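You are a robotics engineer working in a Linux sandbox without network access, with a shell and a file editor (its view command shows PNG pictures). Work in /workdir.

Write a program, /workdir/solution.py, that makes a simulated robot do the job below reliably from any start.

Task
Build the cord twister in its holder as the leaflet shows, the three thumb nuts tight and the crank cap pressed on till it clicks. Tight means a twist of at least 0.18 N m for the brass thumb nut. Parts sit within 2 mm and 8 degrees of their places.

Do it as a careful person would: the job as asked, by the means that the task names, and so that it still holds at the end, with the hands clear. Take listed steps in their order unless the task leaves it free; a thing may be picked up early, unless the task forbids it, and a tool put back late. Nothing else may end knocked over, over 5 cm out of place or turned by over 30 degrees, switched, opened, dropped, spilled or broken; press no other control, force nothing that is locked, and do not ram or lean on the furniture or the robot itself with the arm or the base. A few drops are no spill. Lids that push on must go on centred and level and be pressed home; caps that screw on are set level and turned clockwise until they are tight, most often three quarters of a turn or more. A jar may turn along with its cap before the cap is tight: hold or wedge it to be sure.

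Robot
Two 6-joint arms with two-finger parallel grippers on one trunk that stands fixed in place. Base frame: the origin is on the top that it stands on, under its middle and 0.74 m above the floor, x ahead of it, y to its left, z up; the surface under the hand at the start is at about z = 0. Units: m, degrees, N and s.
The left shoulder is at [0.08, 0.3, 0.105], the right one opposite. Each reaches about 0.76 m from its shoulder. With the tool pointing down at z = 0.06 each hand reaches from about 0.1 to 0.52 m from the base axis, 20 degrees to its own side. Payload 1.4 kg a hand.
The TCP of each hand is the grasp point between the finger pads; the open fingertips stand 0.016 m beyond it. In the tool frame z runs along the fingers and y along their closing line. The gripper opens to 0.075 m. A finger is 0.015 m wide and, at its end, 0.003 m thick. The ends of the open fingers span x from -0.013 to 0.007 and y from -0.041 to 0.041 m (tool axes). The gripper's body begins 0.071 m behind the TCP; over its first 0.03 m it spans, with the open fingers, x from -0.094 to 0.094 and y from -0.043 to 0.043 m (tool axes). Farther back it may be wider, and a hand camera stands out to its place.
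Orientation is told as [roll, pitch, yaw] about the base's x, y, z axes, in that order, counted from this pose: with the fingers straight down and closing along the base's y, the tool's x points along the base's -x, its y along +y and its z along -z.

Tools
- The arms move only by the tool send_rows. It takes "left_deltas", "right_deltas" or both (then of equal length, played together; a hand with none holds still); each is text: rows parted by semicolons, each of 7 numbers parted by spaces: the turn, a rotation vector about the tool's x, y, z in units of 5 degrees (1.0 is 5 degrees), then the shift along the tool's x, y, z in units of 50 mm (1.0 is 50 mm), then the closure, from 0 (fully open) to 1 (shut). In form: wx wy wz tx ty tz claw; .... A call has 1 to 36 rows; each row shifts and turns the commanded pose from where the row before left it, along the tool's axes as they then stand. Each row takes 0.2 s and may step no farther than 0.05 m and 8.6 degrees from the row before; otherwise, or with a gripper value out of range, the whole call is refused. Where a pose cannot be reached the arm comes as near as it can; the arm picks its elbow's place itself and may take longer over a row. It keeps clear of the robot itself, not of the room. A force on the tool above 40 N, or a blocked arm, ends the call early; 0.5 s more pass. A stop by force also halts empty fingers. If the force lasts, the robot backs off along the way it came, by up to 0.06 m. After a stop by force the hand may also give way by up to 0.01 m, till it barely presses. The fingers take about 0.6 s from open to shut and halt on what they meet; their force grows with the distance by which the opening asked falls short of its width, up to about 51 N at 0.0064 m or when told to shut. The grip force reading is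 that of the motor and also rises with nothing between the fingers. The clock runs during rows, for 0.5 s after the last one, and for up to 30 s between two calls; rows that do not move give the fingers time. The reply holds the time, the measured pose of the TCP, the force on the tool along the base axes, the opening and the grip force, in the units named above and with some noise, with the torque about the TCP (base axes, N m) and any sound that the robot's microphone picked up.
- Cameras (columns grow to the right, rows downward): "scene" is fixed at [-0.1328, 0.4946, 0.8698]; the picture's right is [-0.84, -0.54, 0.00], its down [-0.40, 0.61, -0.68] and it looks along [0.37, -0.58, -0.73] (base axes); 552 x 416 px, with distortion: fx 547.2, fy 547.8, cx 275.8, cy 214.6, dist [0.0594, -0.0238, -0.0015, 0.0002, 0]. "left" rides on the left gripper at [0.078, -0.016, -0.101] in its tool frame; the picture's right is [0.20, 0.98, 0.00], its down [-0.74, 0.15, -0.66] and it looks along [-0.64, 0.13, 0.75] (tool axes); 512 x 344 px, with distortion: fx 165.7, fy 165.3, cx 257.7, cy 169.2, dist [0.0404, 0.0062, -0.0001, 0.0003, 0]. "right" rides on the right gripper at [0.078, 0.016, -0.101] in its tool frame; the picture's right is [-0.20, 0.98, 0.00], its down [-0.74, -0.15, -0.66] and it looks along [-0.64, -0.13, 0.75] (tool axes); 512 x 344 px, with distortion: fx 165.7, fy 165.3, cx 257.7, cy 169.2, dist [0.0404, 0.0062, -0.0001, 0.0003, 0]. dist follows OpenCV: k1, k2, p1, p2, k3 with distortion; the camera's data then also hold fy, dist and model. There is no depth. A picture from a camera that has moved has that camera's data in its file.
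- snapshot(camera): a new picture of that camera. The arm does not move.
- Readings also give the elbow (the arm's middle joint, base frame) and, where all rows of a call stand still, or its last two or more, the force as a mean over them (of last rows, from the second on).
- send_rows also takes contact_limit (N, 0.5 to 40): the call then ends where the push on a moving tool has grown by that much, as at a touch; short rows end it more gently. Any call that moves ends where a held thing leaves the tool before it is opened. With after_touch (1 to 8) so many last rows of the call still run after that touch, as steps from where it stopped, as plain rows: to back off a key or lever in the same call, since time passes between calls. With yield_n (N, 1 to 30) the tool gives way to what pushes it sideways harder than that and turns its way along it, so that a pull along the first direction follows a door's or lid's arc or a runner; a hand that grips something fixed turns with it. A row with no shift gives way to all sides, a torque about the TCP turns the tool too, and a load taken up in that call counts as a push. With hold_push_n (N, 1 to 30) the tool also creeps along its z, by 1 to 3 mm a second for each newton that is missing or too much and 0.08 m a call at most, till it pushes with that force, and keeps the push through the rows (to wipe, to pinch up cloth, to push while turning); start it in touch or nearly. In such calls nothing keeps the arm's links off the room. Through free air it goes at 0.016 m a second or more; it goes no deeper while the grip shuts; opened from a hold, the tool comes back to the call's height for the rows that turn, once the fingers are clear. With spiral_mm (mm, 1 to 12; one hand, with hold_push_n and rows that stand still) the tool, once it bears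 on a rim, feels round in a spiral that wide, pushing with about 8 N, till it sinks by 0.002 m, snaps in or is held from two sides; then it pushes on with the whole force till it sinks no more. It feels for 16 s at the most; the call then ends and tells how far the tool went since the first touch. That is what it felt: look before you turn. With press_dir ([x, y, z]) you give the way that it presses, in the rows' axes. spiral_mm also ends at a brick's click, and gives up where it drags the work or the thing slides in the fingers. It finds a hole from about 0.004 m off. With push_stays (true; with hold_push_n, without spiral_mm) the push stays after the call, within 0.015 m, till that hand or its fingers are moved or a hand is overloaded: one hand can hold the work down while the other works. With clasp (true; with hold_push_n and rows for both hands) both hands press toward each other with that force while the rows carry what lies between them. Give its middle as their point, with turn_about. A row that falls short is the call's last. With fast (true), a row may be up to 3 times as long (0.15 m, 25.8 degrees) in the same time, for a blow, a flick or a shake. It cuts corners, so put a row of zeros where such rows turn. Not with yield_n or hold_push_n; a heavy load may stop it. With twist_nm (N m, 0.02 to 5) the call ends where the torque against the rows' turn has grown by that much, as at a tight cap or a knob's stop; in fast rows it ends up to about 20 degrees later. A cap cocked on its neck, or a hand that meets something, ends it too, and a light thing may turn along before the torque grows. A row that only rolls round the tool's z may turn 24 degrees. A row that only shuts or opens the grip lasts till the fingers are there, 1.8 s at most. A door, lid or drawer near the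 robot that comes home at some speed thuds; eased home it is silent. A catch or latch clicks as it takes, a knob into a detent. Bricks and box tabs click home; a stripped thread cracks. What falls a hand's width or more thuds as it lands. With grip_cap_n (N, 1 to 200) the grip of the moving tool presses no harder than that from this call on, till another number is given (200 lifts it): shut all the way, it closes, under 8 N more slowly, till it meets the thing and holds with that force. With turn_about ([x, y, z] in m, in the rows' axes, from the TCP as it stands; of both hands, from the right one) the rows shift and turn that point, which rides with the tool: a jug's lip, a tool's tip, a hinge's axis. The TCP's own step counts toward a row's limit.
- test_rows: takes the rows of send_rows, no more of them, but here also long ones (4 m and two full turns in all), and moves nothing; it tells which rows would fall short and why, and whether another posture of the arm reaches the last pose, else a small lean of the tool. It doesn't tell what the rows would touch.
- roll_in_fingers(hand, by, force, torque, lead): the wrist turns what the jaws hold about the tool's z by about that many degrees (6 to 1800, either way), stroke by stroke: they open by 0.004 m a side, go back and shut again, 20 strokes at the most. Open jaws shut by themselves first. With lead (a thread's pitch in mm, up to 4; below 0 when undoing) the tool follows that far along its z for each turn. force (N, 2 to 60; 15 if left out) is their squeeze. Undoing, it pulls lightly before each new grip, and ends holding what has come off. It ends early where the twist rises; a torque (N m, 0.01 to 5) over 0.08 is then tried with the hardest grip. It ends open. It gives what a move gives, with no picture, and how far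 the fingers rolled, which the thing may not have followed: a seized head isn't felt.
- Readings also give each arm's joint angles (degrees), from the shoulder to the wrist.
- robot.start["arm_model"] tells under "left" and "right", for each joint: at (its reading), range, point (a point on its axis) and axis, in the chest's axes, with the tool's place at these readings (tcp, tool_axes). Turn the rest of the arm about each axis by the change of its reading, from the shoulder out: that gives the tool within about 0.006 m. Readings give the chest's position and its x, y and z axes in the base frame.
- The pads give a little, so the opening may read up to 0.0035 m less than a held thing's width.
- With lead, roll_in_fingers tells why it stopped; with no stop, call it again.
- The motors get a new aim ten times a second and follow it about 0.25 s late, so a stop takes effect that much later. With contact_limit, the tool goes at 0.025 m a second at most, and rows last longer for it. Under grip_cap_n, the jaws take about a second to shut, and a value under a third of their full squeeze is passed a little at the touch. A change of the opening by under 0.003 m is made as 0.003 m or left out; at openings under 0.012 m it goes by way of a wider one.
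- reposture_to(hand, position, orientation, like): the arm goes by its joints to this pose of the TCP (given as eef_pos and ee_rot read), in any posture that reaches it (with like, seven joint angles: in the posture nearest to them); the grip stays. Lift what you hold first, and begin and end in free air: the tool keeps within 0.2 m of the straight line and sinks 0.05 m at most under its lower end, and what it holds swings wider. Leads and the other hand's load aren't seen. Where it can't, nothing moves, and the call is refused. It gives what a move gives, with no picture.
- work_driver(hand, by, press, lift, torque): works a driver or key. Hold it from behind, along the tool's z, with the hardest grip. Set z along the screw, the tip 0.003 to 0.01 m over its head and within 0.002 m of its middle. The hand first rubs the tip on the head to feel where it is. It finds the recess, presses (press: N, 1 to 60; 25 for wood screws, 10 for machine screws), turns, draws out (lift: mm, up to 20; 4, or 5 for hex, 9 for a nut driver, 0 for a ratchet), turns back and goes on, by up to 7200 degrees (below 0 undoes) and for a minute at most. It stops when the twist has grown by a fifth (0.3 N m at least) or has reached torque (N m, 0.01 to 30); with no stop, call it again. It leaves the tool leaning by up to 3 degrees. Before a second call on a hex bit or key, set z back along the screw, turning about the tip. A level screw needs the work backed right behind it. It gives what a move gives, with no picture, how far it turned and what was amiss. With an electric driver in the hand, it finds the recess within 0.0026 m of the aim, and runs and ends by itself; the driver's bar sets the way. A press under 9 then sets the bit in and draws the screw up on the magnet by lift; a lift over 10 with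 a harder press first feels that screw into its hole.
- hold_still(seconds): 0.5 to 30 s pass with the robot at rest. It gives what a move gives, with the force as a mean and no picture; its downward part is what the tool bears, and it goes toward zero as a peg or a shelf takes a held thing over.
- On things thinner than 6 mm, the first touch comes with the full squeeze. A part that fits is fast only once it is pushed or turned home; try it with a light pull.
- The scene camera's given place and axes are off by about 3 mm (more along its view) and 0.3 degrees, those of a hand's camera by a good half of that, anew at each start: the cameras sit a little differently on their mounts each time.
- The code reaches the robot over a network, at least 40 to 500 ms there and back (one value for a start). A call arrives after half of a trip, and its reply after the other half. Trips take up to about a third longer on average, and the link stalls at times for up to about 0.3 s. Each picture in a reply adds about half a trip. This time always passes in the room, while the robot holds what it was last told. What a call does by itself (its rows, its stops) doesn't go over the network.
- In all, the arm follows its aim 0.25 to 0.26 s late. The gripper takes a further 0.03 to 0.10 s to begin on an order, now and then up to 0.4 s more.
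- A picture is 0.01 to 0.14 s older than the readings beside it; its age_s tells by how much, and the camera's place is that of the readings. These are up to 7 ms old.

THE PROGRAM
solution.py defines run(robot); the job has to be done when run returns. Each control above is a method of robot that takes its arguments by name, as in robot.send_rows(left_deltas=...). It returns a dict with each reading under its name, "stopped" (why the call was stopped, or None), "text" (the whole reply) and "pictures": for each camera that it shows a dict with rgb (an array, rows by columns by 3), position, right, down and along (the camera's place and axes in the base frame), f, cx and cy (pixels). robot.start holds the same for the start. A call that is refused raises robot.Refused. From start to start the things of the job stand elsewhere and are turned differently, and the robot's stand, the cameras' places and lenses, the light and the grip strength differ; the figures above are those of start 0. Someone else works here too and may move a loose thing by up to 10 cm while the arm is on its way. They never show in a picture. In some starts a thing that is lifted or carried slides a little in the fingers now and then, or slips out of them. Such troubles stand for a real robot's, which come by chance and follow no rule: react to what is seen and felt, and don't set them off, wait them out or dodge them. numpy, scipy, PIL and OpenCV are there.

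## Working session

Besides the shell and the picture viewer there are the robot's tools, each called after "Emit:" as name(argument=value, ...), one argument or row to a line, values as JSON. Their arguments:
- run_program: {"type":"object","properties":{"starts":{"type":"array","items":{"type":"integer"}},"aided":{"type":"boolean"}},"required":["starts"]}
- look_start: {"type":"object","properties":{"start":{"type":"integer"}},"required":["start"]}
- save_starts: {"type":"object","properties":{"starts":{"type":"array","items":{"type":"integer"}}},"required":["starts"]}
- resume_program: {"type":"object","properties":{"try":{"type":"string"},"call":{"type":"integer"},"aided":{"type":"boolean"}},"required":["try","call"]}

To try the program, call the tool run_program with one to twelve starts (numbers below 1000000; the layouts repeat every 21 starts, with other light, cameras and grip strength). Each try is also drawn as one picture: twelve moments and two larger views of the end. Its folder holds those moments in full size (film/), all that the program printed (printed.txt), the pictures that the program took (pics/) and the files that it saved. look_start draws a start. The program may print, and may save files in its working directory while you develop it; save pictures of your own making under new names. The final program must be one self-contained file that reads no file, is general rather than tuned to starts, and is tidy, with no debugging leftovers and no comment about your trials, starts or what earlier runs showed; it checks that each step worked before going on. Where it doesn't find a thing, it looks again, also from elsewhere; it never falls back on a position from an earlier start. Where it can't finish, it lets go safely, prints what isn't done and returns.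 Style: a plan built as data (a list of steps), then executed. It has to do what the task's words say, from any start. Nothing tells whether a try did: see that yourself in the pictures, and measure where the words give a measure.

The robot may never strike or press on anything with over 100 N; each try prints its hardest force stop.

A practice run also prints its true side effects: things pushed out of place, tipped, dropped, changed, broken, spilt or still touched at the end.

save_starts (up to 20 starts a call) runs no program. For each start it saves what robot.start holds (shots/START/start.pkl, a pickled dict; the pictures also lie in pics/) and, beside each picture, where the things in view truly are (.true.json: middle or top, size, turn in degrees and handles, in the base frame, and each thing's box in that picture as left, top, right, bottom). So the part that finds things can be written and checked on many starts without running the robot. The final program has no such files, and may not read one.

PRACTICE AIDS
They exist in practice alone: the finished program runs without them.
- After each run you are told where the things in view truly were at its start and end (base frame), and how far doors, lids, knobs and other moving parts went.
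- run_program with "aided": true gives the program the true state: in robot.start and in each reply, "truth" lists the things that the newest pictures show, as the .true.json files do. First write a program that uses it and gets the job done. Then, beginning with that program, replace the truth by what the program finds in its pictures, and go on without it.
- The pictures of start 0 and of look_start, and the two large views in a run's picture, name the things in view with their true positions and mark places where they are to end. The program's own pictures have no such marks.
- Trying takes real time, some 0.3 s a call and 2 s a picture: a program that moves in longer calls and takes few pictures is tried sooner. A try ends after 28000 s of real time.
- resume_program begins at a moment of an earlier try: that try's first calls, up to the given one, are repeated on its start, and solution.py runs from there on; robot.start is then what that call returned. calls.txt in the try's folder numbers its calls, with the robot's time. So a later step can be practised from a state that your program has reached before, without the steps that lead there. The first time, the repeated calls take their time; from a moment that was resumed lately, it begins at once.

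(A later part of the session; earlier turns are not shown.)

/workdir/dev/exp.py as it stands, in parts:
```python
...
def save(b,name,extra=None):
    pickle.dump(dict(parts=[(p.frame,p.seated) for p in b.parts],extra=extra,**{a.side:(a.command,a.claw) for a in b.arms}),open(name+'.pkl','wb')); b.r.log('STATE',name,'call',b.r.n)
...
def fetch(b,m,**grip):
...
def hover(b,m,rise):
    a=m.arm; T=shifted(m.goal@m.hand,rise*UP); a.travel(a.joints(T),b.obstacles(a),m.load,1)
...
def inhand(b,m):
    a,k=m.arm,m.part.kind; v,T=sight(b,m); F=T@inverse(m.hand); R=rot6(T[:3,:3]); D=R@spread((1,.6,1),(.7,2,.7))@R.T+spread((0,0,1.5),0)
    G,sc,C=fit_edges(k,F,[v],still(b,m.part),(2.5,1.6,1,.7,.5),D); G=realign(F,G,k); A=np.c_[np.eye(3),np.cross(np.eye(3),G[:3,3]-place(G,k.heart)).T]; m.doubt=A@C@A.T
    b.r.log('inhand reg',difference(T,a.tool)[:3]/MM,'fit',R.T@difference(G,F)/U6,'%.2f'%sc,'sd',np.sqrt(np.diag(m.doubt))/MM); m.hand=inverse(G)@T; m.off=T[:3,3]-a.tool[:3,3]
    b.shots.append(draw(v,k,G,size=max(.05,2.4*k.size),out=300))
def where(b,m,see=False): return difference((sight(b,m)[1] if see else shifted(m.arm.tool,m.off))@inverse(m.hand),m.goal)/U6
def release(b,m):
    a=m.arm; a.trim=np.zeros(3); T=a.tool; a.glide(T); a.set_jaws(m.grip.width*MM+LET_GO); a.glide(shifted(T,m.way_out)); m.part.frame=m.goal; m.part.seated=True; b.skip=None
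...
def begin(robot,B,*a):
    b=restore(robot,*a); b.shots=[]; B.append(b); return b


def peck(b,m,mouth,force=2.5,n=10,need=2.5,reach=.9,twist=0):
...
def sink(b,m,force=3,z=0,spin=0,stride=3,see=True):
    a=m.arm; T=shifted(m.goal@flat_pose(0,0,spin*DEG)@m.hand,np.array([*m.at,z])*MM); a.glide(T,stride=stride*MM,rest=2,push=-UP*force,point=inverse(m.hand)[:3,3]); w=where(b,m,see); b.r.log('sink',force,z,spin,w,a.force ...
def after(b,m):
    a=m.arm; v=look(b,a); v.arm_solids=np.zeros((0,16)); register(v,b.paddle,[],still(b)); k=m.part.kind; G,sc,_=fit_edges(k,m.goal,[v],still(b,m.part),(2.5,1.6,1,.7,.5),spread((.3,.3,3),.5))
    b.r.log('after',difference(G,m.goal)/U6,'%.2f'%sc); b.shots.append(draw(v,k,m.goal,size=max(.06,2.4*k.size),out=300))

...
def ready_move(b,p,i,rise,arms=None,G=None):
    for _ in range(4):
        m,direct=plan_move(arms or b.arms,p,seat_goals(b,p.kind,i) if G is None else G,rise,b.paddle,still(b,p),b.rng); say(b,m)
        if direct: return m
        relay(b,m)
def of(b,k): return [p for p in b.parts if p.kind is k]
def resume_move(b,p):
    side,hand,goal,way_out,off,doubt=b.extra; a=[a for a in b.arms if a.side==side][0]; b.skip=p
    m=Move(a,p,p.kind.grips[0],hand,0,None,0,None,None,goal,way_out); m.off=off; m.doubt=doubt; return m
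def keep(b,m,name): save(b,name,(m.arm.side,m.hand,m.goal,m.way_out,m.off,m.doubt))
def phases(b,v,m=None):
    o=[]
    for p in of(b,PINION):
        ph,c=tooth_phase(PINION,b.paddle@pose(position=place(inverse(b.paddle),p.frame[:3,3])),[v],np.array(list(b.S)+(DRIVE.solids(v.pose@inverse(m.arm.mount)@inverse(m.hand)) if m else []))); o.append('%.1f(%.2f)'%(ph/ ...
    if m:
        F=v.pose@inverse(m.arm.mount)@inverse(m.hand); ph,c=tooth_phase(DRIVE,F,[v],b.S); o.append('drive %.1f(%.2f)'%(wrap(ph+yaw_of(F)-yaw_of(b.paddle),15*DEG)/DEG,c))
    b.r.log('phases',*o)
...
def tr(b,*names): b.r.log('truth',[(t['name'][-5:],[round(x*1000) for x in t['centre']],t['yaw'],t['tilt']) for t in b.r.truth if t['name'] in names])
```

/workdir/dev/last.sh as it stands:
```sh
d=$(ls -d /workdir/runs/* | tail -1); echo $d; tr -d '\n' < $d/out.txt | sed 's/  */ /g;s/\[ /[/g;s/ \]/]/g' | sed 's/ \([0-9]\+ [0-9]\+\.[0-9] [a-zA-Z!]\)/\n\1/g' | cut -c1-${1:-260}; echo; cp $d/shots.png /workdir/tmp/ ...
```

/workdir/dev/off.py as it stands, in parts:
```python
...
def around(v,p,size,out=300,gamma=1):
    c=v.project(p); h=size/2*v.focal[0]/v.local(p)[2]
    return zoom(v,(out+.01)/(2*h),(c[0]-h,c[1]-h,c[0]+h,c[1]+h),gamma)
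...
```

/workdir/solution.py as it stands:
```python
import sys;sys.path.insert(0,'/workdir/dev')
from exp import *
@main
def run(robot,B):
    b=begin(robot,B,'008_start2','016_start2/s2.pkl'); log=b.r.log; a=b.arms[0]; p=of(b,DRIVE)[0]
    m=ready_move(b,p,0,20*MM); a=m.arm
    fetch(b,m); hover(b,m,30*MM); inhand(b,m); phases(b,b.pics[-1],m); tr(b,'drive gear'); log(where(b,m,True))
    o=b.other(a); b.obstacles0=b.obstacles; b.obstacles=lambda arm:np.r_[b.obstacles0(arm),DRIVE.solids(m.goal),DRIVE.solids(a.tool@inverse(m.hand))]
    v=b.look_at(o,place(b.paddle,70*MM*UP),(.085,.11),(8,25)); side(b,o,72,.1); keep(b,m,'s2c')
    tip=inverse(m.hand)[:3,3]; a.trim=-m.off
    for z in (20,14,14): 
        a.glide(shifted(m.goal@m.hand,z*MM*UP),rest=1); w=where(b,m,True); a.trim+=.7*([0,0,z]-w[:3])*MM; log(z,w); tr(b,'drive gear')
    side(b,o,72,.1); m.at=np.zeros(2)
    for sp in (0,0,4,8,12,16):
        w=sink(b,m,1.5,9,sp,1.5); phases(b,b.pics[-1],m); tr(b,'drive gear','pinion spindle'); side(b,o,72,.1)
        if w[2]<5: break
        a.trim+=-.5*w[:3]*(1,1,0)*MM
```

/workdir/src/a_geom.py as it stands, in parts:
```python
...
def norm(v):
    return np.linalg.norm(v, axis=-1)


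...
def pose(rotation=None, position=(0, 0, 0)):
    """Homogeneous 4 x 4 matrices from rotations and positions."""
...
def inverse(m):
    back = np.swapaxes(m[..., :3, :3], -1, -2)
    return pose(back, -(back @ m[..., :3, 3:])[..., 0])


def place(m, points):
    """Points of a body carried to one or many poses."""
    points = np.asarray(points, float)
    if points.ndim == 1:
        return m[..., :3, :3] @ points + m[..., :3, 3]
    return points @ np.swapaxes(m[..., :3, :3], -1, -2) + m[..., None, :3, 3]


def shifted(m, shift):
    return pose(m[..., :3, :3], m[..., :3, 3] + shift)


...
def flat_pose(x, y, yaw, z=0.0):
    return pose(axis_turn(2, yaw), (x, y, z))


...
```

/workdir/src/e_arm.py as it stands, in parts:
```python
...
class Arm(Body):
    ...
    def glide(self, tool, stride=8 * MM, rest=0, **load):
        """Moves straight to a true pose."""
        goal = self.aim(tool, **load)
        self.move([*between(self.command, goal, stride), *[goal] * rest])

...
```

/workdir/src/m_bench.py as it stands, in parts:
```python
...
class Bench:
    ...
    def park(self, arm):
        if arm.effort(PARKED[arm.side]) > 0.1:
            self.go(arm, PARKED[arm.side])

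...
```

Emit:
resume_program(
  try="016_start2",
  call=226,
  aided=true,
)

```text
start 2: the program ran to its end; ended at 386 s after 11 calls; force stops 0; side effects: tw gear is still touched; picture: runs/025_start2/film.png
truly, at the start (base frame, m): brass bush middle [0.32, 0.146, 0.012], turned -113.0 degrees; pinion spindle middle [0.448, 0.11, 0.018], turned 29.0 degrees; spacer middle [0.476, -0.025, 0.014], turned -23.0 degrees; brass bush middle [0.199, 0.054, 0.008], turned -68.0 degrees; pinion spindle middle [0.152, 0.237, 0.014], turned -67.0 degrees; spacer middle [0.313, -0.284, 0.022], turned 8.0 degrees; brass bush middle [0.099, 0.155, 0.008], turned 28.0 degrees; pinion spindle middle [0.187, 0.14, 0.01], turned -103.0 degrees; spacer middle [0.176, -0.072, 0.014], turned -165.0 degrees; drive gear middle [0.506, 0.25, 0.04], turned -95.0 degrees; gear cover middle [0.443, -0.25, 0.018], turned -90.0 degrees; twister crank middle [0.504, -0.114, 0.02], turned 99.0 degrees; brass thumb nut middle [0.121, -0.048, 0.007], turned -10.0 degrees; brass thumb nut middle [0.172, -0.198, 0.007], turned -43.0 degrees; brass thumb nut middle [0.307, -0.161, 0.009], turned 93.0 degrees; crank cap middle [0.329, -0.235, 0.015], turned 168.0 degrees
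truly, at the end (base frame, m): pinion spindle middle [0.329, -0.086, 0.059], turned 165.0 degrees; spacer middle [0.476, -0.025, 0.014], turned -23.0 degrees; pinion spindle middle [0.33, -0.024, 0.059], turned 109.0 degrees; spacer middle [0.313, -0.284, 0.022], turned 8.0 degrees; pinion spindle middle [0.384, -0.055, 0.059], turned -17.0 degrees; spacer middle [0.176, -0.072, 0.014], turned -165.0 degrees; drive gear middle [0.349, -0.053, 0.12], turned -135.0 degrees; gear cover middle [0.443, -0.25, 0.018], turned -90.0 degrees; twister crank middle [0.504, -0.114, 0.02], turned 99.0 degrees; brass thumb nut middle [0.121, -0.048, 0.007], turned -10.0 degrees; brass thumb nut middle [0.172, -0.198, 0.007], turned -43.0 degrees; brass thumb nut middle [0.307, -0.161, 0.009], turned 93.0 degrees; crank cap middle [0.329, -0.235, 0.015], turned 168.0 degrees; twister paddle middle [0.317, -0.055, 0.078], turned -90.0 degrees; spindle board middle [0.374, 0.13, 0.022], turned -89.0 degrees; flat box lid flap middle [0.29, -0.464, 0.002], turned to 0.0 degrees (shut 90.0, open 0.0)
truly, parts that move: flat box lid flap turns from 90 (shut) to 0 (open) degrees: 0 at the start, 0 to 0 on the way, 0 at the end
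Traceback (most recent call last):
  File "/workdir/dev/exp.py", line 57, in run
    try: f(robot,B)
         ~^^^^^^^^^
  File "solution.py", line 9, in run
    v=b.look_at(o,place(b.paddle,70*MM*UP),(.085,.11),(8,25)); side(b,o,72,.1); keep(b,m,'s2c')
  File "/workdir/src/m_bench.py", line 51, in look_at
    raise Trouble("no place to look from")
sol.Trouble: no place to look from
```

```bash
cd /workdir; sh dev/last.sh
```

```text
/workdir/runs/025_start2

0 0.0 MOVE drive gear left 0.1 grip 10 [-19.64 -0. 56.43] leans 22 22 camx 0.4 [338. -56. 51.]
2 375.3 refit drive gear [0.19 -1.49 -0.01 0.25 -0.31 0.] 0.73
7 380.7 grip [-0.29 -0.34 -0.28 0.04 -0.22 -0.23] open 8.7 54.1 after [-0.45 -0.23 -1.11 -0.08 -0.05 -0.19]
10 386.0 inhand reg [0.96 1.23 -0.23] fit [-0.98 -0.4 1.51 0. 0.44 0.] 0.81 sd [0.49 0.66 1.43]
10 386.0 phases -14.8(0.83) -12.3(0.23) 13.6(0.53) drive -0.2(0.54)
10 386.0 truth [(' gear', [349, -53, 120], -135.0, 0)] 11 386.0 [1.76 1.89 27.91 -0.37 0.15 -0.03]
```

View /workdir/tmp/a.png

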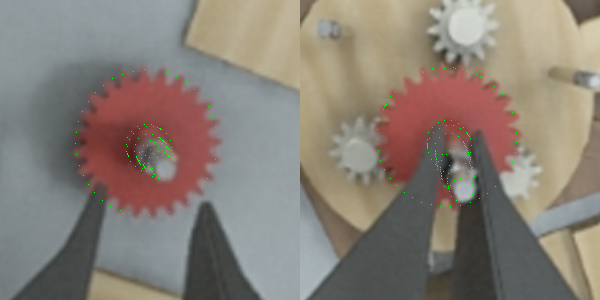

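```bash
cd /workdir; sed -i 's/(.085,.11),(8,25))/(.1,.17),(8,32))/' solution.py
```

```text
(no output)
```

Emit:
resume_program(
  try="016_start2",
  call=226,
  aided=true,
)

```text
start 2: the program ran to its end; ended at 387 s after 12 calls; force stops 0; side effects: tw gear is still touched; picture: runs/026_start2/film.png
truly, at the start (base frame, m): brass bush middle [0.32, 0.146, 0.012], turned -113.0 degrees; pinion spindle middle [0.448, 0.11, 0.018], turned 29.0 degrees; spacer middle [0.476, -0.025, 0.014], turned -23.0 degrees; brass bush middle [0.199, 0.054, 0.008], turned -68.0 degrees; pinion spindle middle [0.152, 0.237, 0.014], turned -67.0 degrees; spacer middle [0.313, -0.284, 0.022], turned 8.0 degrees; brass bush middle [0.099, 0.155, 0.008], turned 28.0 degrees; pinion spindle middle [0.187, 0.14, 0.01], turned -103.0 degrees; spacer middle [0.176, -0.072, 0.014], turned -165.0 degrees; drive gear middle [0.506, 0.25, 0.04], turned -95.0 degrees; gear cover middle [0.443, -0.25, 0.018], turned -90.0 degrees; twister crank middle [0.504, -0.114, 0.02], turned 99.0 degrees; brass thumb nut middle [0.121, -0.048, 0.007], turned -10.0 degrees; brass thumb nut middle [0.172, -0.198, 0.007], turned -43.0 degrees; brass thumb nut middle [0.307, -0.161, 0.009], turned 93.0 degrees; crank cap middle [0.329, -0.235, 0.015], turned 168.0 degrees
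truly, at the end (base frame, m): pinion spindle middle [0.329, -0.086, 0.059], turned 165.0 degrees; spacer middle [0.476, -0.025, 0.014], turned -23.0 degrees; pinion spindle middle [0.33, -0.024, 0.059], turned 109.0 degrees; spacer middle [0.313, -0.284, 0.022], turned 8.0 degrees; pinion spindle middle [0.384, -0.055, 0.059], turned -17.0 degrees; spacer middle [0.176, -0.072, 0.014], turned -165.0 degrees; drive gear middle [0.349, -0.051, 0.119], turned -135.0 degrees; gear cover middle [0.443, -0.25, 0.018], turned -90.0 degrees; twister crank middle [0.504, -0.114, 0.02], turned 99.0 degrees; brass thumb nut middle [0.121, -0.048, 0.007], turned -10.0 degrees; brass thumb nut middle [0.172, -0.198, 0.007], turned -43.0 degrees; brass thumb nut middle [0.307, -0.161, 0.009], turned 93.0 degrees; crank cap middle [0.329, -0.235, 0.015], turned 168.0 degrees; twister paddle middle [0.317, -0.055, 0.078], turned -90.0 degrees; spindle board middle [0.374, 0.13, 0.022], turned -89.0 degrees; flat box lid flap middle [0.29, -0.464, 0.002], turned to 0.0 degrees (shut 90.0, open 0.0)
truly, parts that move: flat box lid flap turns from 90 (shut) to 0 (open) degrees: 0 at the start, 0 to 0 on the way, 0 at the end
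Traceback (most recent call last):
  File "/workdir/dev/exp.py", line 57, in run
    try: f(robot,B)
         ~^^^^^^^^^
  File "solution.py", line 9, in run
    v=b.look_at(o,place(b.paddle,70*MM*UP),(.1,.17),(8,32)); side(b,o,72,.1); keep(b,m,'s2c')
  File "/workdir/src/m_bench.py", line 51, in look_at
    raise Trouble("no place to look from")
sol.Trouble: no place to look from
```

```bash
cd /workdir; sh dev/last.sh
```

```text
/workdir/runs/026_start2

0 0.0 MOVE drive gear left 0.1 grip 10 [-19.64 -0. 56.43] leans 22 22 camx 0.4 [338. -56. 51.]
2 375.1 refit drive gear [0.31 -1.63 -0.01 0.17 -0.35 -0.] 0.75
8 381.1 grip [-0.04 -0.49 -2.19 -0.01 0.18 -0.06] open 8.7 53.9 after [0.06 -0.49 -2.19 -0.01 0.18 -0.06]
11 386.4 inhand reg [1.07 1.18 -0.02] fit [-1.4 -0.36 1.2 0.01 0.42 0.] 0.78 sd [0.49 0.66 1.44]
11 386.4 phases -14.8(0.84) -13.0(0.23) 13.4(0.52) drive 0.2(0.54)
11 386.4 truth [(' gear', [349, -51, 119], -135.0, 0)] 12 386.4 [2.29 3.8 27.08 -0.15 0.06 0.09]
```

View /workdir/tmp/a.png

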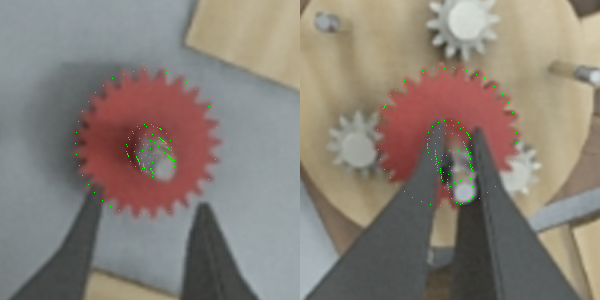

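```bash
cd /workdir; cat > solution.py <<'E'
import sys;sys.path.insert(0,'/workdir/dev')
from exp import *
@main
def run(robot,B):
    b=begin(robot,B,'008_start2','016_start2/s2.pkl'); log=b.r.log; a=b.arms[0]; p=of(b,DRIVE)[0]
    m=ready_move(b,p,0,20*MM); a=m.arm
    fetch(b,m); hover(b,m,30*MM); inhand(b,m); phases(b,b.pics[-1],m); tr(b,'drive gear'); log(where(b,m,True))
    m.goal=m.goal@flat_pose(0,0,7.5*DEG)
    tip=inverse(m.hand)[:3,3]; a.trim=-m.off
    for z in (20,14,14): 
        a.glide(shifted(m.goal@m.hand,z*MM*UP),rest=1); w=where(b,m,True); a.trim+=.7*([0,0,z]-w[:3])*MM; log(z,w); tr(b,'drive gear')
    m.at=np.zeros(2); keep(b,m,'s2c')
    for sp in (0,0,0,3,6,9,12,15):
        w=sink(b,m,1.5,9,sp,1.5); phases(b,b.pics[-1],m); tr(b,'drive gear','pinion spindle'); b.shots.append(around(b.pics[-1],place(b.paddle,77*MM*UP),.1,300)[0])
        if w[2]<5: break
        a.trim+=-.5*w[:3]*(1,1,0)*MM
E
```

```text
(no output)
```

Emit:
resume_program(
  try="016_start2",
  call=226,
  aided=true,
)

```text
start 2: the program ran to its end; ended at 399 s after 28 calls; force stops 0; side effects: tw gear is still touched; picture: runs/027_start2/film.png
truly, at the start (base frame, m): brass bush middle [0.32, 0.146, 0.012], turned -113.0 degrees; pinion spindle middle [0.448, 0.11, 0.018], turned 29.0 degrees; spacer middle [0.476, -0.025, 0.014], turned -23.0 degrees; brass bush middle [0.199, 0.054, 0.008], turned -68.0 degrees; pinion spindle middle [0.152, 0.237, 0.014], turned -67.0 degrees; spacer middle [0.313, -0.284, 0.022], turned 8.0 degrees; brass bush middle [0.099, 0.155, 0.008], turned 28.0 degrees; pinion spindle middle [0.187, 0.14, 0.01], turned -103.0 degrees; spacer middle [0.176, -0.072, 0.014], turned -165.0 degrees; drive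 gear middle [0.506, 0.25, 0.04], turned -95.0 degrees; gear cover middle [0.443, -0.25, 0.018], turned -90.0 degrees; twister crank middle [0.504, -0.114, 0.02], turned 99.0 degrees; brass thumb nut middle [0.121, -0.048, 0.007], turned -10.0 degrees; brass thumb nut middle [0.172, -0.198, 0.007], turned -43.0 degrees; brass thumb nut middle [0.307, -0.161, 0.009], turned 93.0 degrees; crank cap middle [0.329, -0.235, 0.015], turned 168.0 degrees
truly, at the end (base frame, m): pinion spindle middle [0.329, -0.087, 0.059], turned 165.0 degrees; spacer middle [0.476, -0.025, 0.014], turned -23.0 degrees; pinion spindle middle [0.33, -0.024, 0.059], turned 109.0 degrees; spacer middle [0.313, -0.284, 0.022], turned 8.0 degrees; pinion spindle middle [0.384, -0.055, 0.059], turned -29.0 degrees; spacer middle [0.176, -0.072, 0.014], turned -165.0 degrees; drive gear middle [0.346, -0.055, 0.101], turned -122.0 degrees; gear cover middle [0.443, -0.25, 0.018], turned -90.0 degrees; twister crank middle [0.504, -0.114, 0.02], turned 99.0 degrees; brass thumb nut middle [0.121, -0.048, 0.007], turned -10.0 degrees; brass thumb nut middle [0.172, -0.198, 0.007], turned -43.0 degrees; brass thumb nut middle [0.307, -0.161, 0.009], turned 93.0 degrees; crank cap middle [0.329, -0.235, 0.015], turned 168.0 degrees; twister paddle middle [0.317, -0.055, 0.078], turned -90.0 degrees; spindle board middle [0.374, 0.13, 0.022], turned -89.0 degrees; cover board middle [0.371, -0.25, 0.01], turned -90.0 degrees
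truly, parts that move: flat box lid flap turns from 90 (shut) to 0 (open) degrees: 0 at the start, 0 to 0 on the way, 0 at the end
le "solution.py", line 14, in run
    w=sink(b,m,1.5,9,sp,1.5); phases(b,b.pics[-1],m); tr(b,'drive gear','pinion spindle'); b.shots.append(around(b.pics[-1],place(b.paddle,77*MM*UP),.1,300)[0])
  File "/workdir/dev/exp.py", line 78, in sink
    a=m.arm; T=shifted(m.goal@flat_pose(0,0,spin*DEG)@m.hand,np.array([*m.at,z])*MM); a.glide(T,stride=stride*MM,rest=2,push=-UP*force,point=inverse(m.hand)[:3,3]); w=where(b,m,see); b.r.log('sink',force,z,spin,w,a.force,a.reply[a.side+'_ft_torque'][2]); return w
                                                                                      ~~~~~~~^^^^^^^^^^^^^^^^^^^^^^^^^^^^^^^^^^^^^^^^^^^^^^^^^^^^^^^^^^^^^^^^^^^^^^
  File "/workdir/src/e_arm.py", line 96, in glide
    goal = self.aim(tool, **load)
  File "/workdir/src/e_arm.py", line 91, in aim
    raise Trouble(f"out of the {self.side} arm's reach")
sol.Trouble: out of the left arm's reach
```

```bash
cd /workdir; sh dev/last.sh
```

```text
/workdir/runs/027_start2

0 0.0 MOVE drive gear left 0.1 grip 10 [-19.64 -0. 56.43] leans 22 22 camx 0.4 [338. -56. 51.]
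2 375.1 refit drive gear [0.47 -1.6 0.01 0.18 -0.25 0.] 0.72
8 381.1 grip [0.68 -0.45 0.12 -0. -0.19 -0.16] open 8.7 54.6 after [0.67 -0.74 0.26 -0.02 -0.01 -0.13]
11 386.4 inhand reg [1.27 1.4 -0.13] fit [-1. -0.23 0.85 -0.03 0.33 -0.01] 0.77 sd [0.5 0.66 1.48]
11 386.4 phases -14.9(0.85) -12.8(0.23) 13.6(0.52) drive 0.1(0.53)
11 386.4 truth [(' gear', [349, -52, 120], -135.0, 0)] 12 386.4 [1.15 3.26 28.09 -0.09 0.08 0.08] 14 388.0 20 [0.04 1.8 13.9 0.67 0.69 -0.22]
14 388.0 truth [(' gear', [348, -54, 106], -128.0, 1)] 16 389.1 14 [-0.34 0.37 14.02 0.54 0.64 -0.19]
16 389.1 truth [(' gear', [348, -56, 106], -128.0, 1)] 18 390.3 14 [-0.74 -0.12 14.05 0.55 0.63 -0.2]
18 390.3 truth [(' gear', [347, -56, 106], -128.0, 1)]
18 390.3 STATE s2c call 18
20 393.3 sink 1.5 9 0 [-0.45 0.18 9.14 0.85 0.36 0.08] [2.5 -1.5 1.7] 0.01
20 393.3 phases 14.1(0.66) -11.5(0.16) 13.1(0.63) drive -7.3(0.43)
20 393.3 truth [('indle', [329, -86, 59], 165.0, 2), ('indle', [330, -24, 59], 109.0, 0), ('indle', [384, -55, 59], -17.0, 0), (' gear', [347, -56, 101], -127.0, 1)]
22 394.6 sink 1.5 9 0 [-0.48 0.2 9.14 0.84 0.35 0.08] [1.5 -0.9 2.4] 0.02
22 394.6 phases 14.3(0.65) -11.4(0.16) 13.3(0.63) drive -7.3(0.44)
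22 394.6 truth [('indle', [329, -87, 59], 165.0, 2), ('indle', [330, -24, 59], 109.0, 0), ('indle', [384, -55, 59], -17.0, 0), (' gear', [347, -56, 101], -127.0, 1)]
24 396.1 sink 1.5 9 0 [-0.48 0.19 9.14 0.83 0.36 0.08] [0.6 -0.2 0.7] -0.03
24 396.1 phases 14.3(0.66) -11.5(0.16) 13.3(0.62) drive -7.3(0.43)
24 396.1 truth [('indle', [329, -87, 59], 165.0, 2), ('indle', [330, -24, 59], 109.0, 0), ('indle', [384, -55, 59], -17.0, 0), (' gear', [347, -56, 101], -127.0, 1)]
26 397.5 sink 1.5 9 3 [-1.22 0.69 8.97 0.92 0.76 2.57] [1.9 -1.4 1.6] 0.01
26 397.5 phases 14.5(0.66) -12.5(0.05) 10.4(0.59) drive -4.9(0.44)
26 397.5 truth [('indle', [329, -87, 59], 165.0, 3), ('indle', [330, -24, 59], 109.0, 0), ('indle', [384, -55, 59], -21.0, 0), (' gear', [347, -55, 101], -125.0, 1)]
28 398.9 sink 1.5 9 6 [-2.16 1.26 8.95 1.15 1.26 5.66] [2.4 -0.8 2.3] -0.03
28 398.9 phases 14.7(0.68) 0.0(0.00) 1.9(0.71) drive -1.8(0.44)
28 398.9 truth [('indle', [329, -87, 59], 165.0, 4), ('indle', [330, -24, 59], 109.0, 0), ('indle', [384, -55, 59], -29.0, 0), (' gear', [346, -55, 101], -122.0, 2)]
```

```bash
cd /workdir; cat > solution.py <<'E'
import sys;sys.path.insert(0,'/workdir/dev')
from exp import *
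@main
def run(robot,B):
    b=begin(robot,B,'008_start2','027_start2/s2c.pkl'); log=b.r.log; p=of(b,DRIVE)[0]; m=resume_move(b,p); a=m.arm; g=m.goal; a.trim=np.array([-.8,-2.7,4.3])*MM; m.at=np.zeros(2)
    for ph in (4.5,3,1.5,0,-1.5,-3):
        m.goal=g@flat_pose(0,0,(ph-7.5)*DEG)
        for k in range(3):
            a.glide(shifted(m.goal@m.hand,14*MM*UP),rest=1); w=where(b,m,True); a.trim+=.7*([0,0,14]-w[:3])*MM
            if norm(w[:2])<.7: break
        log('ph',ph,w); w=sink(b,m,1.5,9,0,1.5); tr(b,'drive gear','pinion spindle')
        if w[2]<7.5: break
    sink(b,m,2,0); sink(b,m,4,0); release(b,m); after(b,m); tr(b,'drive gear','pinion spindle'); b.park(a); b.r.snapshot(camera='scene'); tr(b,'drive gear'); save(b,'s3')
E
```

```text
(no output)
```

Emit:
resume_program(
  try="027_start2",
  call=18,
  aided=true,
)

```text
start 2: the program ran to its end; ended at 35 s after 2 calls; force stops 0; side effects: none; picture: runs/028_start2/film.png
truly, at the start (base frame, m): brass bush middle [0.32, 0.146, 0.012], turned -113.0 degrees; pinion spindle middle [0.448, 0.11, 0.018], turned 29.0 degrees; spacer middle [0.476, -0.025, 0.014], turned -23.0 degrees; brass bush middle [0.199, 0.054, 0.008], turned -68.0 degrees; pinion spindle middle [0.152, 0.237, 0.014], turned -67.0 degrees; spacer middle [0.313, -0.284, 0.022], turned 8.0 degrees; brass bush middle [0.099, 0.155, 0.008], turned 28.0 degrees; pinion spindle middle [0.187, 0.14, 0.01], turned -103.0 degrees; spacer middle [0.176, -0.072, 0.014], turned -165.0 degrees; drive gear middle [0.506, 0.25, 0.04], turned -95.0 degrees; gear cover middle [0.443, -0.25, 0.018], turned -90.0 degrees; twister crank middle [0.504, -0.114, 0.02], turned 99.0 degrees; brass thumb nut middle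 [0.121, -0.048, 0.007], turned -10.0 degrees; brass thumb nut middle [0.172, -0.198, 0.007], turned -43.0 degrees; brass thumb nut middle [0.307, -0.161, 0.009], turned 93.0 degrees; crank cap middle [0.329, -0.235, 0.015], turned 168.0 degrees
truly, at the end (base frame, m): brass bush middle [0.32, 0.146, 0.012], turned -113.0 degrees; pinion spindle middle [0.448, 0.11, 0.018], turned 29.0 degrees; spacer middle [0.476, -0.025, 0.014], turned -23.0 degrees; brass bush middle [0.199, 0.054, 0.008], turned -68.0 degrees; pinion spindle middle [0.152, 0.237, 0.014], turned -67.0 degrees; spacer middle [0.313, -0.284, 0.022], turned 8.0 degrees; brass bush middle [0.099, 0.155, 0.008], turned 28.0 degrees; pinion spindle middle [0.187, 0.14, 0.01], turned -103.0 degrees; spacer middle [0.176, -0.072, 0.014], turned -165.0 degrees; drive gear middle [0.506, 0.25, 0.04], turned -95.0 degrees; gear cover middle [0.443, -0.25, 0.018], turned -90.0 degrees; twister crank middle [0.504, -0.114, 0.02], turned 99.0 degrees; brass thumb nut middle [0.121, -0.048, 0.007], turned -10.0 degrees; brass thumb nut middle [0.172, -0.198, 0.007], turned -43.0 degrees; brass thumb nut middle [0.307, -0.161, 0.009], turned 93.0 degrees; crank cap middle [0.329, -0.235, 0.015], turned 168.0 degrees
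Traceback (most recent call last):
  File "/workdir/dev/exp.py", line 57, in run
    try: f(robot,B)
         ~^^^^^^^^^
  File "solution.py", line 9, in run
    a.glide(shifted(m.goal@m.hand,14*MM*UP),rest=1); w=where(b,m,True); a.trim+=.7*([0,0,14]-w[:3])*MM
    ~~~~~~~^^^^^^^^^^^^^^^^^^^^^^^^^^^^^^^^^^^^^^^^
  File "/workdir/src/e_arm.py", line 96, in glide
    goal = self.aim(tool, **load)
  File "/workdir/src/e_arm.py", line 91, in aim
    raise Trouble(f"out of the {self.side} arm's reach")
sol.Trouble: out of the left arm's reach
```

```bash
cd /workdir; sh dev/last.sh; head -5 runs/027_start2/calls.txt; wc -l runs/027_start2/calls.txt
```

```text
/workdir/runs/028_start2

1 2.7 s send_rows
2 5.3 s send_rows
3 8.7 s send_rows
4 8.8 s snapshot
5 11.3 s send_rows
254 runs/027_start2/calls.txt
```

Emit:
resume_program(
  try="027_start2",
  call=244,
  aided=true,
)

```text
start 2: the program ran to its end; ended at 408 s after 14 calls; force stops 0; side effects: none; picture: runs/029_start2/film.png
truly, at the start (base frame, m): brass bush middle [0.32, 0.146, 0.012], turned -113.0 degrees; pinion spindle middle [0.448, 0.11, 0.018], turned 29.0 degrees; spacer middle [0.476, -0.025, 0.014], turned -23.0 degrees; brass bush middle [0.199, 0.054, 0.008], turned -68.0 degrees; pinion spindle middle [0.152, 0.237, 0.014], turned -67.0 degrees; spacer middle [0.313, -0.284, 0.022], turned 8.0 degrees; brass bush middle [0.099, 0.155, 0.008], turned 28.0 degrees; pinion spindle middle [0.187, 0.14, 0.01], turned -103.0 degrees; spacer middle [0.176, -0.072, 0.014], turned -165.0 degrees; drive gear middle [0.506, 0.25, 0.04], turned -95.0 degrees; gear cover middle [0.443, -0.25, 0.018], turned -90.0 degrees; twister crank middle [0.504, -0.114, 0.02],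 turned 99.0 degrees; brass thumb nut middle [0.121, -0.048, 0.007], turned -10.0 degrees; brass thumb nut middle [0.172, -0.198, 0.007], turned -43.0 degrees; brass thumb nut middle [0.307, -0.161, 0.009], turned 93.0 degrees; crank cap middle [0.329, -0.235, 0.015], turned 168.0 degrees
truly, at the end (base frame, m): pinion spindle middle [0.329, -0.087, 0.059], turned 158.0 degrees; spacer middle [0.476, -0.025, 0.014], turned -23.0 degrees; pinion spindle middle [0.33, -0.024, 0.059], turned 118.0 degrees; spacer middle [0.313, -0.284, 0.022], turned 8.0 degrees; pinion spindle middle [0.384, -0.055, 0.059], turned -19.0 degrees; spacer middle [0.176, -0.072, 0.014], turned -165.0 degrees; drive gear middle [0.347, -0.056, 0.091], turned -130.0 degrees; gear cover middle [0.443, -0.25, 0.018], turned -90.0 degrees; twister crank middle [0.504, -0.114, 0.02], turned 99.0 degrees; brass thumb nut middle [0.121, -0.048, 0.007], turned -10.0 degrees; brass thumb nut middle [0.172, -0.198, 0.007], turned -43.0 degrees; brass thumb nut middle [0.307, -0.161, 0.009], turned 93.0 degrees; crank cap middle [0.329, -0.235, 0.015], turned 168.0 degrees; flat box lid flap middle [0.29, -0.464, 0.002], turned to 0.0 degrees (shut 90.0, open 0.0); black thumb nut middle [0.268, 0.326, 0.015], turned -90.0 degrees; flat box left lid wing middle [0.186, -0.549, 0.002], turned to 0.0 degrees (shut 90.0, open 0.0)
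truly, parts that move: flat box lid flap turns from 90 (shut) to 0 (open) degrees: 0 at the start, 0 to 0 on the way, 0 at the end; flat box left lid wing turns from 90 (shut) to 0 (open) degrees: 0 at the start, 0 to 0 on the way, 0 at the end
```

```bash
cd /workdir; sh dev/last.sh
```

```text
/workdir/runs/029_start2

2 391.8 ph 4.5 [-0.17 -0.51 16.56 0.26 -0.08 0.27]
4 395.0 sink 1.5 9 0 [-0.8 1.01 6.03 0.97 0.25 0.06] [-1.7 0.7 0.6] 0.0
4 395.0 truth [('indle', [329, -87, 58], 164.0, 0), ('indle', [330, -23, 58], 116.0, 0), ('indle', [384, -55, 59], -19.0, 0), (' gear', [347, -55, 98], -131.0, 1)]
6 397.0 sink 2 0 0 [-0.27 0.28 -0.81 0.61 -0. 0.07] [-1.1 0.3 2.1] 0.01
8 399.0 sink 4 0 0 [-0.28 0.23 -0.91 0.67 0.01 -0.02] [1.1 -0.6 3.] 0.03
12 403.5 after [0.4 -0.07 -0.86 0.17 -0.65 -0.] 0.76
12 403.5 truth [('indle', [329, -87, 59], 158.0, 0), ('indle', [330, -24, 59], 118.0, 0), ('indle', [384, -55, 59], -19.0, 0), (' gear', [347, -56, 91], -130.0, 0)]
14 408.0 truth [(' gear', [347, -56, 91], -130.0, 0)]
14 408.0 STATE s3 call 14
```

```bash
cd /workdir; cat runs/022_start2/solution.py | tail -12; cat > solution.py <<'E'
import sys;sys.path.insert(0,'/workdir/dev')
from exp import *
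@main
def run(robot,B):
    b=begin(robot,B,'008_start2','029_start2/s3.pkl'); log=b.r.log; p=of(b,DRIVE)[0]; p.frame=b.paddle@pose(position=(0,0,.051))
    for i,p in enumerate(of(b,SPACER)):
        m=ready_move(b,p,i,52*MM); fetch(b,m); hover(b,m,56*MM); inhand(b,m)
        if not peck(b,m,47): return
        sink(b,m,2,0,stride=8); release(b,m)
    for a in b.arms: b.park(a)
    b.r.snapshot(camera='scene'); tr(b,'drive gear','spacer'); save(b,'s4')
    p=of(b,COVER)[0]; m=ready_move(b,p,0,55*MM); a=m.arm; fetch(b,m); hover(b,m,62*MM); inhand(b,m); log('sag',where(b,m)-[0,0,62,0,0,0],a.force)
    a.trim=-m.off
    for z in (56,56,52,52):
        a.glide(shifted(m.goal@m.hand,z*MM*UP),rest=1); w=where(b,m,True); a.trim+=.7*([0,0,z]-w[:3])*MM; log(z,w,a.trim/MM); tr(b,'drive gear','gear cover')
    keep(b,m,'s4b')
E
```

```text
@main
def run(robot,B):
    b=begin(robot,B,'008_start2','019_start2/s4.pkl'); log=b.r.log; o=b.arms[1]
    b.fixtures+=[post(b.paddle,70,(60,170))]; q,e=o.viewpoints(place(b.paddle,120*MM*UP),(.16,.24),(0,12),20000); ok=o.clearance(q,b.obstacles(o))>20*MM; q=q[ok][norm(e[ok]-b.paddle[:3,3]).argmin()]; b.fixtures.pop()
    b.go(o,q,2); side(b,o,100,.12); tr(b,'drive gear','pinion spindle'); b.park=lambda a:None
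    m=ready_move(b,of(b,COVER)[0],0,58*MM,b.arms[:1]); a=m.arm
    fetch(b,m); hover(b,m,58*MM); inhand(b,m); side(b,o,115,.12); keep(b,m,'s4b'); m.at=np.zeros(2); a.trim=-m.off
    tr(b,'drive gear','gear cover')
    for z in (52,52,50,48,46,44,42,39,36,32,28,24,21,18,15):
        a.glide(shifted(m.goal@m.hand,z*MM*UP),stride=2*MM,rest=1); w=where(b,m,True); a.trim=a.trim-.5*w[:3]*(1,1,0)*MM; log('z',z,w,a.force)
        if z in(48,44,39,32,24,18,15): side(b,o,115,.12); tr(b,'drive gear','gear cover')
        if w[2]-z>5: break
```

Emit:
resume_program(
  try="029_start2",
  call=258,
  aided=true,
)

```text
start 2: the program ran to its end; ended at 521 s after 80 calls; force stops 0; side effects: tw cover is still touched; picture: runs/030_start2/film.png
truly, at the start (base frame, m): brass bush middle [0.32, 0.146, 0.012], turned -113.0 degrees; pinion spindle middle [0.448, 0.11, 0.018], turned 29.0 degrees; spacer middle [0.476, -0.025, 0.014], turned -23.0 degrees; brass bush middle [0.199, 0.054, 0.008], turned -68.0 degrees; pinion spindle middle [0.152, 0.237, 0.014], turned -67.0 degrees; spacer middle [0.313, -0.284, 0.022], turned 8.0 degrees; brass bush middle [0.099, 0.155, 0.008], turned 28.0 degrees; pinion spindle middle [0.187, 0.14, 0.01], turned -103.0 degrees; spacer middle [0.176, -0.072, 0.014], turned -165.0 degrees; drive gear middle [0.506, 0.25, 0.04], turned -95.0 degrees; gear cover middle [0.443, -0.25, 0.018], turned -90.0 degrees; twister crank middle [0.504, -0.114, 0.02], turned 99.0 degrees; brass thumb nut middle [0.121, -0.048, 0.007], turned -10.0 degrees; brass thumb nut middle [0.172, -0.198, 0.007], turned -43.0 degrees; brass thumb nut middle [0.307, -0.161, 0.009], turned 93.0 degrees; crank cap middle [0.329, -0.235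, 0.015], turned 168.0 degrees
truly, at the end (base frame, m): pinion spindle middle [0.329, -0.087, 0.059], turned 158.0 degrees; spacer middle [0.373, -0.011, 0.073], turned -149.0 degrees; pinion spindle middle [0.33, -0.024, 0.059], turned 118.0 degrees; pinion spindle middle [0.384, -0.055, 0.059], turned -19.0 degrees; spacer middle [0.295, -0.056, 0.073], turned 45.0 degrees; drive gear middle [0.347, -0.056, 0.091], turned -130.0 degrees; gear cover middle [0.348, -0.055, 0.149], turned -89.0 degrees; twister crank middle [0.504, -0.114, 0.02], turned 99.0 degrees; brass thumb nut middle [0.121, -0.048, 0.007], turned -10.0 degrees; brass thumb nut middle [0.172, -0.198, 0.007], turned -43.0 degrees; brass thumb nut middle [0.307, -0.161, 0.009], turned 93.0 degrees; twister paddle middle [0.317, -0.055, 0.078], turned -90.0 degrees; spindle board middle [0.374, 0.13, 0.022], turned -89.0 degrees; black thumb nut middle [0.268, 0.326, 0.015], turned -90.0 degrees; die bridge middle [0.368, 0.382, 0.022], turned 0.0 degrees; cover board middle [0.37, -0.25, 0.01], turned -90.0 degrees
truly, parts that move: flat box lid flap turns from 90 (shut) to 0 (open) degrees: 0 at the start, 0 to 0 on the way, 0 at the end; flat box left lid wing turns from 90 (shut) to 0 (open) degrees: 0 at the start, 0 to 0 on the way, 0 at the end; flat box lid turns from 90 (shut) to 0 (open) degrees: 0 at the start, 0 to 0 on the way, 0 at the end
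```

```bash
cd /workdir; sh dev/last.sh 150 | grep -v -e refit -e grip
```

```text
/workdir/runs/030_start2

10 428.5 inhand reg [-1. 1.53 -0.3] fit [-0.01 0.04 0.06 0.02 -0.01 0.01] 0.54 sd [0.62 0.59 1.49]
12 429.6 hover [-1.63 0.88 -1.2 0.01 0.27 0.13]
14 432.2 peck 0 [0.17 -0.06 -0.02] [-0.81 0.05 -5.9 -0.04 0.8 0.27] [2.9 3.8 1.8]
16 434.6 sink 2 0 0 [-0.15 -0.13 -0.52 -0.04 0.69 0.39] [2.3 3.9 3.9] 0.0
28 452.9 inhand reg [0.92 -0.12 0.18] fit [-0.62 0.09 -0.59 -0.01 -0.59 0.] 0.60 sd [0.82 0.56 1.]
30 454.1 hover [-1.6 -0.08 0.99 -0.03 -0.13 -0.06]
32 456.7 peck 0 [0.09 0.2 -0.02] [-1.05 -0.03 -3.65 -0.35 0.24 0.03] [-0.8 -0.2 -0.1]
34 459.1 sink 2 0 0 [-0.96 -0.61 0.6 -0.03 -0.31 -0.08] [-1.4 -1.8 3.1] 0.02
48 483.1 inhand reg [0.42 0.56 0.09] fit [0.42 -0. 1.15 -0.02 -0.19 -0.] 0.64 sd [0.62 0.71 1.15]
50 484.4 hover [-1.55 -1.82 -0.29 -0.24 0.1 0.53]
52 487.0 peck 0 [-0.14 0. 0.01] [-0.02 -0.87 -2.12 -0.48 0.01 0.28] [0. 0.8 1.6]
54 490.1 peck 1 [0.55 -0.35 -1.54] [0.05 -0.84 -5.83 -0.62 0.26 0.26] [-0.3 -0.3 0.3]
56 492.4 sink 2 0 0 [-0.32 -0.49 -0.33 -0.36 0.22 0.19] [1.2 0.5 1.8] -0.02
61 500.7 truth [('pacer', [373, -11, 73], -149.0, 0), ('pacer', [373, -101, 73], 16.0, 0), ('pacer', [295, -56, 73], 45.0, 0), (' gear', [347, -56, 91
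61 500.7 STATE s4 call 61
72 515.4 inhand reg [1.09 -0.2 0.31] fit [-0.57 0.18 0.15 -0.02 -0.2 0.53] 0.62 sd [0.12 0.1 0.2]
72 515.4 sag [-0.77 -0.78 -0.31 -0.11 0.17 -0.35] [-2.3 -1.4 -3.3] 74 516.7 56 [-1.41 -0.78 53.33 -0.3 0.52 -0.24] [-0.1 0.75 1.57]
74 516.7 truth [(' gear', [347, -56, 91], -130.0, 0), ('cover', [346, -56, 150], -90.0, 1)] 76 518.0 56 [-1.4 -0.81 53.32 -0.29 0.53 -0.2] [0.88 1.32 
76 518.0 truth [(' gear', [347, -56, 91], -130.0, 0), ('cover', [346, -56, 150], -90.0, 1)] 78 519.2 52 [-0.03 0.03 52.51 -0.17 0.28 -0.13] [0.9 1.29 
78 519.2 truth [(' gear', [347, -56, 91], -130.0, 0), ('cover', [348, -55, 149], -89.0, 1)] 80 520.5 52 [0.1 -0.01 52.41 -0.13 0.42 -0.09] [0.83 1.3 2
80 520.5 truth [(' gear', [347, -56, 91], -130.0, 0), ('cover', [348, -55, 149], -89.0, 1)]
80 520.5 STATE s4b call 80
```

```bash
cd /workdir; cat > solution.py <<'E'
import sys;sys.path.insert(0,'/workdir/dev')
from exp import *
@main
def run(robot,B):
    b=begin(robot,B,'008_start2','030_start2/s4b.pkl'); log=b.r.log; p=of(b,COVER)[0]; m=resume_move(b,p); a=m.arm; a.trim=np.array([.83,1.3,2])*MM; m.at=np.zeros(2)
    for z in (48,45,42,39,36,33,30,26,22,19,16,13,10,6,3,0):
        a.glide(shifted(m.goal@m.hand,z*MM*UP),stride=2*MM,rest=1); w=where(b,m,True); a.trim=a.trim-.4*w[:3]*(1,1,0)*MM; log('z',z,w,a.force,[(round(t['centre'][2]*1000),t['yaw'],t['tilt']) for t in b.r.truth if t['name'] in('drive gear','gear cover')])
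        if w[2]-z>6: break
    keep(b,m,'s4c'); log(a.trim/MM)
    if w[2]<5: sink(b,m,3,0); release(b,m); b.park(a); b.r.snapshot(camera='scene'); tr(b,'drive gear','gear cover'); save(b,'s5')
E
```

```text
(no output)
```

Emit:
resume_program(
  try="030_start2",
  call=338,
  aided=true,
)

```text
start 2: the program ran to its end; ended at 554 s after 39 calls; force stops 0; side effects: none; picture: runs/031_start2/film.png
truly, at the start (base frame, m): brass bush middle [0.32, 0.146, 0.012], turned -113.0 degrees; pinion spindle middle [0.448, 0.11, 0.018], turned 29.0 degrees; spacer middle [0.476, -0.025, 0.014], turned -23.0 degrees; brass bush middle [0.199, 0.054, 0.008], turned -68.0 degrees; pinion spindle middle [0.152, 0.237, 0.014], turned -67.0 degrees; spacer middle [0.313, -0.284, 0.022], turned 8.0 degrees; brass bush middle [0.099, 0.155, 0.008], turned 28.0 degrees; pinion spindle middle [0.187, 0.14, 0.01], turned -103.0 degrees; spacer middle [0.176, -0.072, 0.014], turned -165.0 degrees; drive gear middle [0.506, 0.25, 0.04], turned -95.0 degrees; gear cover middle [0.443, -0.25, 0.018], turned -90.0 degrees; twister crank middle [0.504, -0.114, 0.02], turned 99.0 degrees; brass thumb nut middle [0.121, -0.048, 0.007], turned -10.0 degrees; brass thumb nut middle [0.172, -0.198, 0.007], turned -43.0 degrees; brass thumb nut middle [0.307, -0.161, 0.009], turned 93.0 degrees; crank cap middle [0.329, -0.235, 0.015], turned 168.0 degrees
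truly, at the end (base frame, m): gear cover middle [0.348, -0.055, 0.096], turned -90.0 degrees; twister crank middle [0.504, -0.114, 0.02], turned 99.0 degrees; brass thumb nut middle [0.121, -0.048, 0.007], turned -10.0 degrees; brass thumb nut middle [0.172, -0.198, 0.007], turned -43.0 degrees; brass thumb nut middle [0.307, -0.161, 0.009], turned 93.0 degrees; crank cap middle [0.329, -0.235, 0.015], turned 168.0 degrees; flat box lid flap middle [0.29, -0.464, 0.002], turned to 0.0 degrees (shut 90.0, open 0.0); black thumb nut middle [0.268, 0.326, 0.015], turned -90.0 degrees; flat box left lid wing middle [0.186, -0.549, 0.002], turned to 0.0 degrees (shut 90.0, open 0.0); flat box lid middle [0.29, -0.551, 0.002], turned to 0.0 degrees (shut 90.0, open 0.0); die bridge middle [0.368, 0.382, 0.022], turned 0.0 degrees; black thumb nut middle [0.338, 0.326, 0.015], turned -90.0 degrees; bridge board middle [0.368, 0.355, 0.009], turned -90.0 degrees; flat box right lid wing middle [0.394, -0.549, 0.002], turned to 0.0 degrees (shut 90.0, open 0.0); flat box left back ear middle [0.176, -0.644, 0.002], turned to 0.0 degrees (shut 90.0, open 0.0); flat box back wall middle [0.29, -0.643, 0.002], turned to -0.0 degrees (shut 90.0, open 0.0)
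truly, parts that move: flat box lid flap turns from 90 (shut) to 0 (open) degrees: 0 at the start, 0 to 0 on the way, 0 at the end; flat box left lid wing turns from 90 (shut) to 0 (open) degrees: 0 at the start, 0 to 0 on the way, 0 at the end; flat box lid turns from 90 (shut) to 0 (open) degrees: 0 at the start, 0 to 0 on the way, 0 at the end; flat box right lid wing turns from 90 (shut) to 0 (open) degrees: 0 at the start, 0 to 0 on the way, 0 at the end; flat box left back ear turns from 90 (shut) to 0 (open) degrees: 0 at the start, 0 to 0 on the way, 0 at the end; flat box back wall turns from 90 (shut) to 0 (open) degrees: -0 at the start, -0 to -0 on the way, -0 at the end
```

```bash
cd /workdir; sh dev/last.sh 170
```

```text
/workdir/runs/031_start2

2 522.5 z 48 [-0.35 0.65 45.77 -0.22 0.69 -0.3] [1.6 0.8 -0.2] [(91, -130.0, 0), (143, -90.0, 1)]
4 523.9 z 45 [-0.22 0.79 43.04 -0.24 0.7 -0.27] [2.4 1.8 0.4] [(91, -130.0, 0), (140, -90.0, 1)]
6 525.3 z 42 [0.03 1.09 39.96 -0.32 0.76 -0.23] [1.7 1.8 -0.4] [(91, -130.0, 0), (137, -90.0, 1)]
8 526.7 z 39 [-0.19 0.91 36.27 -0.31 0.8 -0.19] [1.6 2.3 1.2] [(91, -130.0, 0), (133, -90.0, 1)]
10 528.2 z 36 [-0.45 0.65 32.73 -0.32 0.78 -0.2] [1.6 1.8 1.2] [(91, -130.0, 0), (129, -90.0, 1)]
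12 529.6 z 33 [-1.01 0.35 30.82 -0.32 0.79 -0.18] [2.4 1.6 -0.1] [(91, -130.0, 0), (127, -90.0, 1)]
14 531.0 z 30 [-0.71 0.62 29.37 -0.23 0.58 -0.21] [1.5 1.3 0.2] [(91, -130.0, 0), (126, -90.0, 1)]
16 532.6 z 26 [-0.38 0.46 24.93 -0.28 0.69 0.03] [1.2 0.5 -0.5] [(91, -130.0, 0), (122, -90.0, 1)]
18 534.0 z 22 [-0.56 0.27 21.28 -0.29 0.67 0.04] [1.3 1.1 1.1] [(91, -130.0, 0), (118, -90.0, 1)]
20 535.4 z 19 [-0.37 0.26 16.74 -0.3 0.65 -0.01] [1.9 2.3 0.6] [(91, -130.0, 0), (114, -90.0, 1)]
22 536.9 z 16 [-0.26 0.02 14.74 -0.24 0.63 0.1] [0.5 2.1 -0.4] [(91, -130.0, 0), (112, -90.0, 1)]
24 538.3 z 13 [-0.25 0.07 11.6 -0.21 0.53 0.08] [0.9 1.2 0.3] [(91, -130.0, 0), (108, -90.0, 1)]
26 539.7 z 10 [0.1 0.19 9.4 -0.18 0.54 0.1] [1.7 1.3 0.] [(91, -130.0, 0), (106, -90.0, 1)]
28 541.1 z 6 [0.19 0.06 2.92 -0.22 0.62 0.08] [2.1 1. -0.1] [(91, -130.0, 0), (100, -90.0, 1)]
30 542.5 z 3 [0.14 0.04 0.9 -0.12 0.46 0.08] [2.5 2.3 0.2] [(91, -130.0, 0), (98, -90.0, 1)]
32 543.9 z 0 [0.39 0.21 -0.04 -0.14 0.49 0.06] [2.5 1.6 2.8] [(91, -130.0, 0), (97, -90.0, 1)]
32 543.9 STATE s4c call 32 32 543.9 [2.38 -1.35 2.]
34 545.7 sink 3 0 0 [0.3 0.18 -0.36 0.04 0.28 0.13] [-0.9 -0.4 1.] 0.01
39 553.5 truth [(' gear', [347, -56, 91], -130.0, 0), ('cover', [348, -55, 96], -90.0, 0)]
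39 553.5 STATE s5 call 39
```

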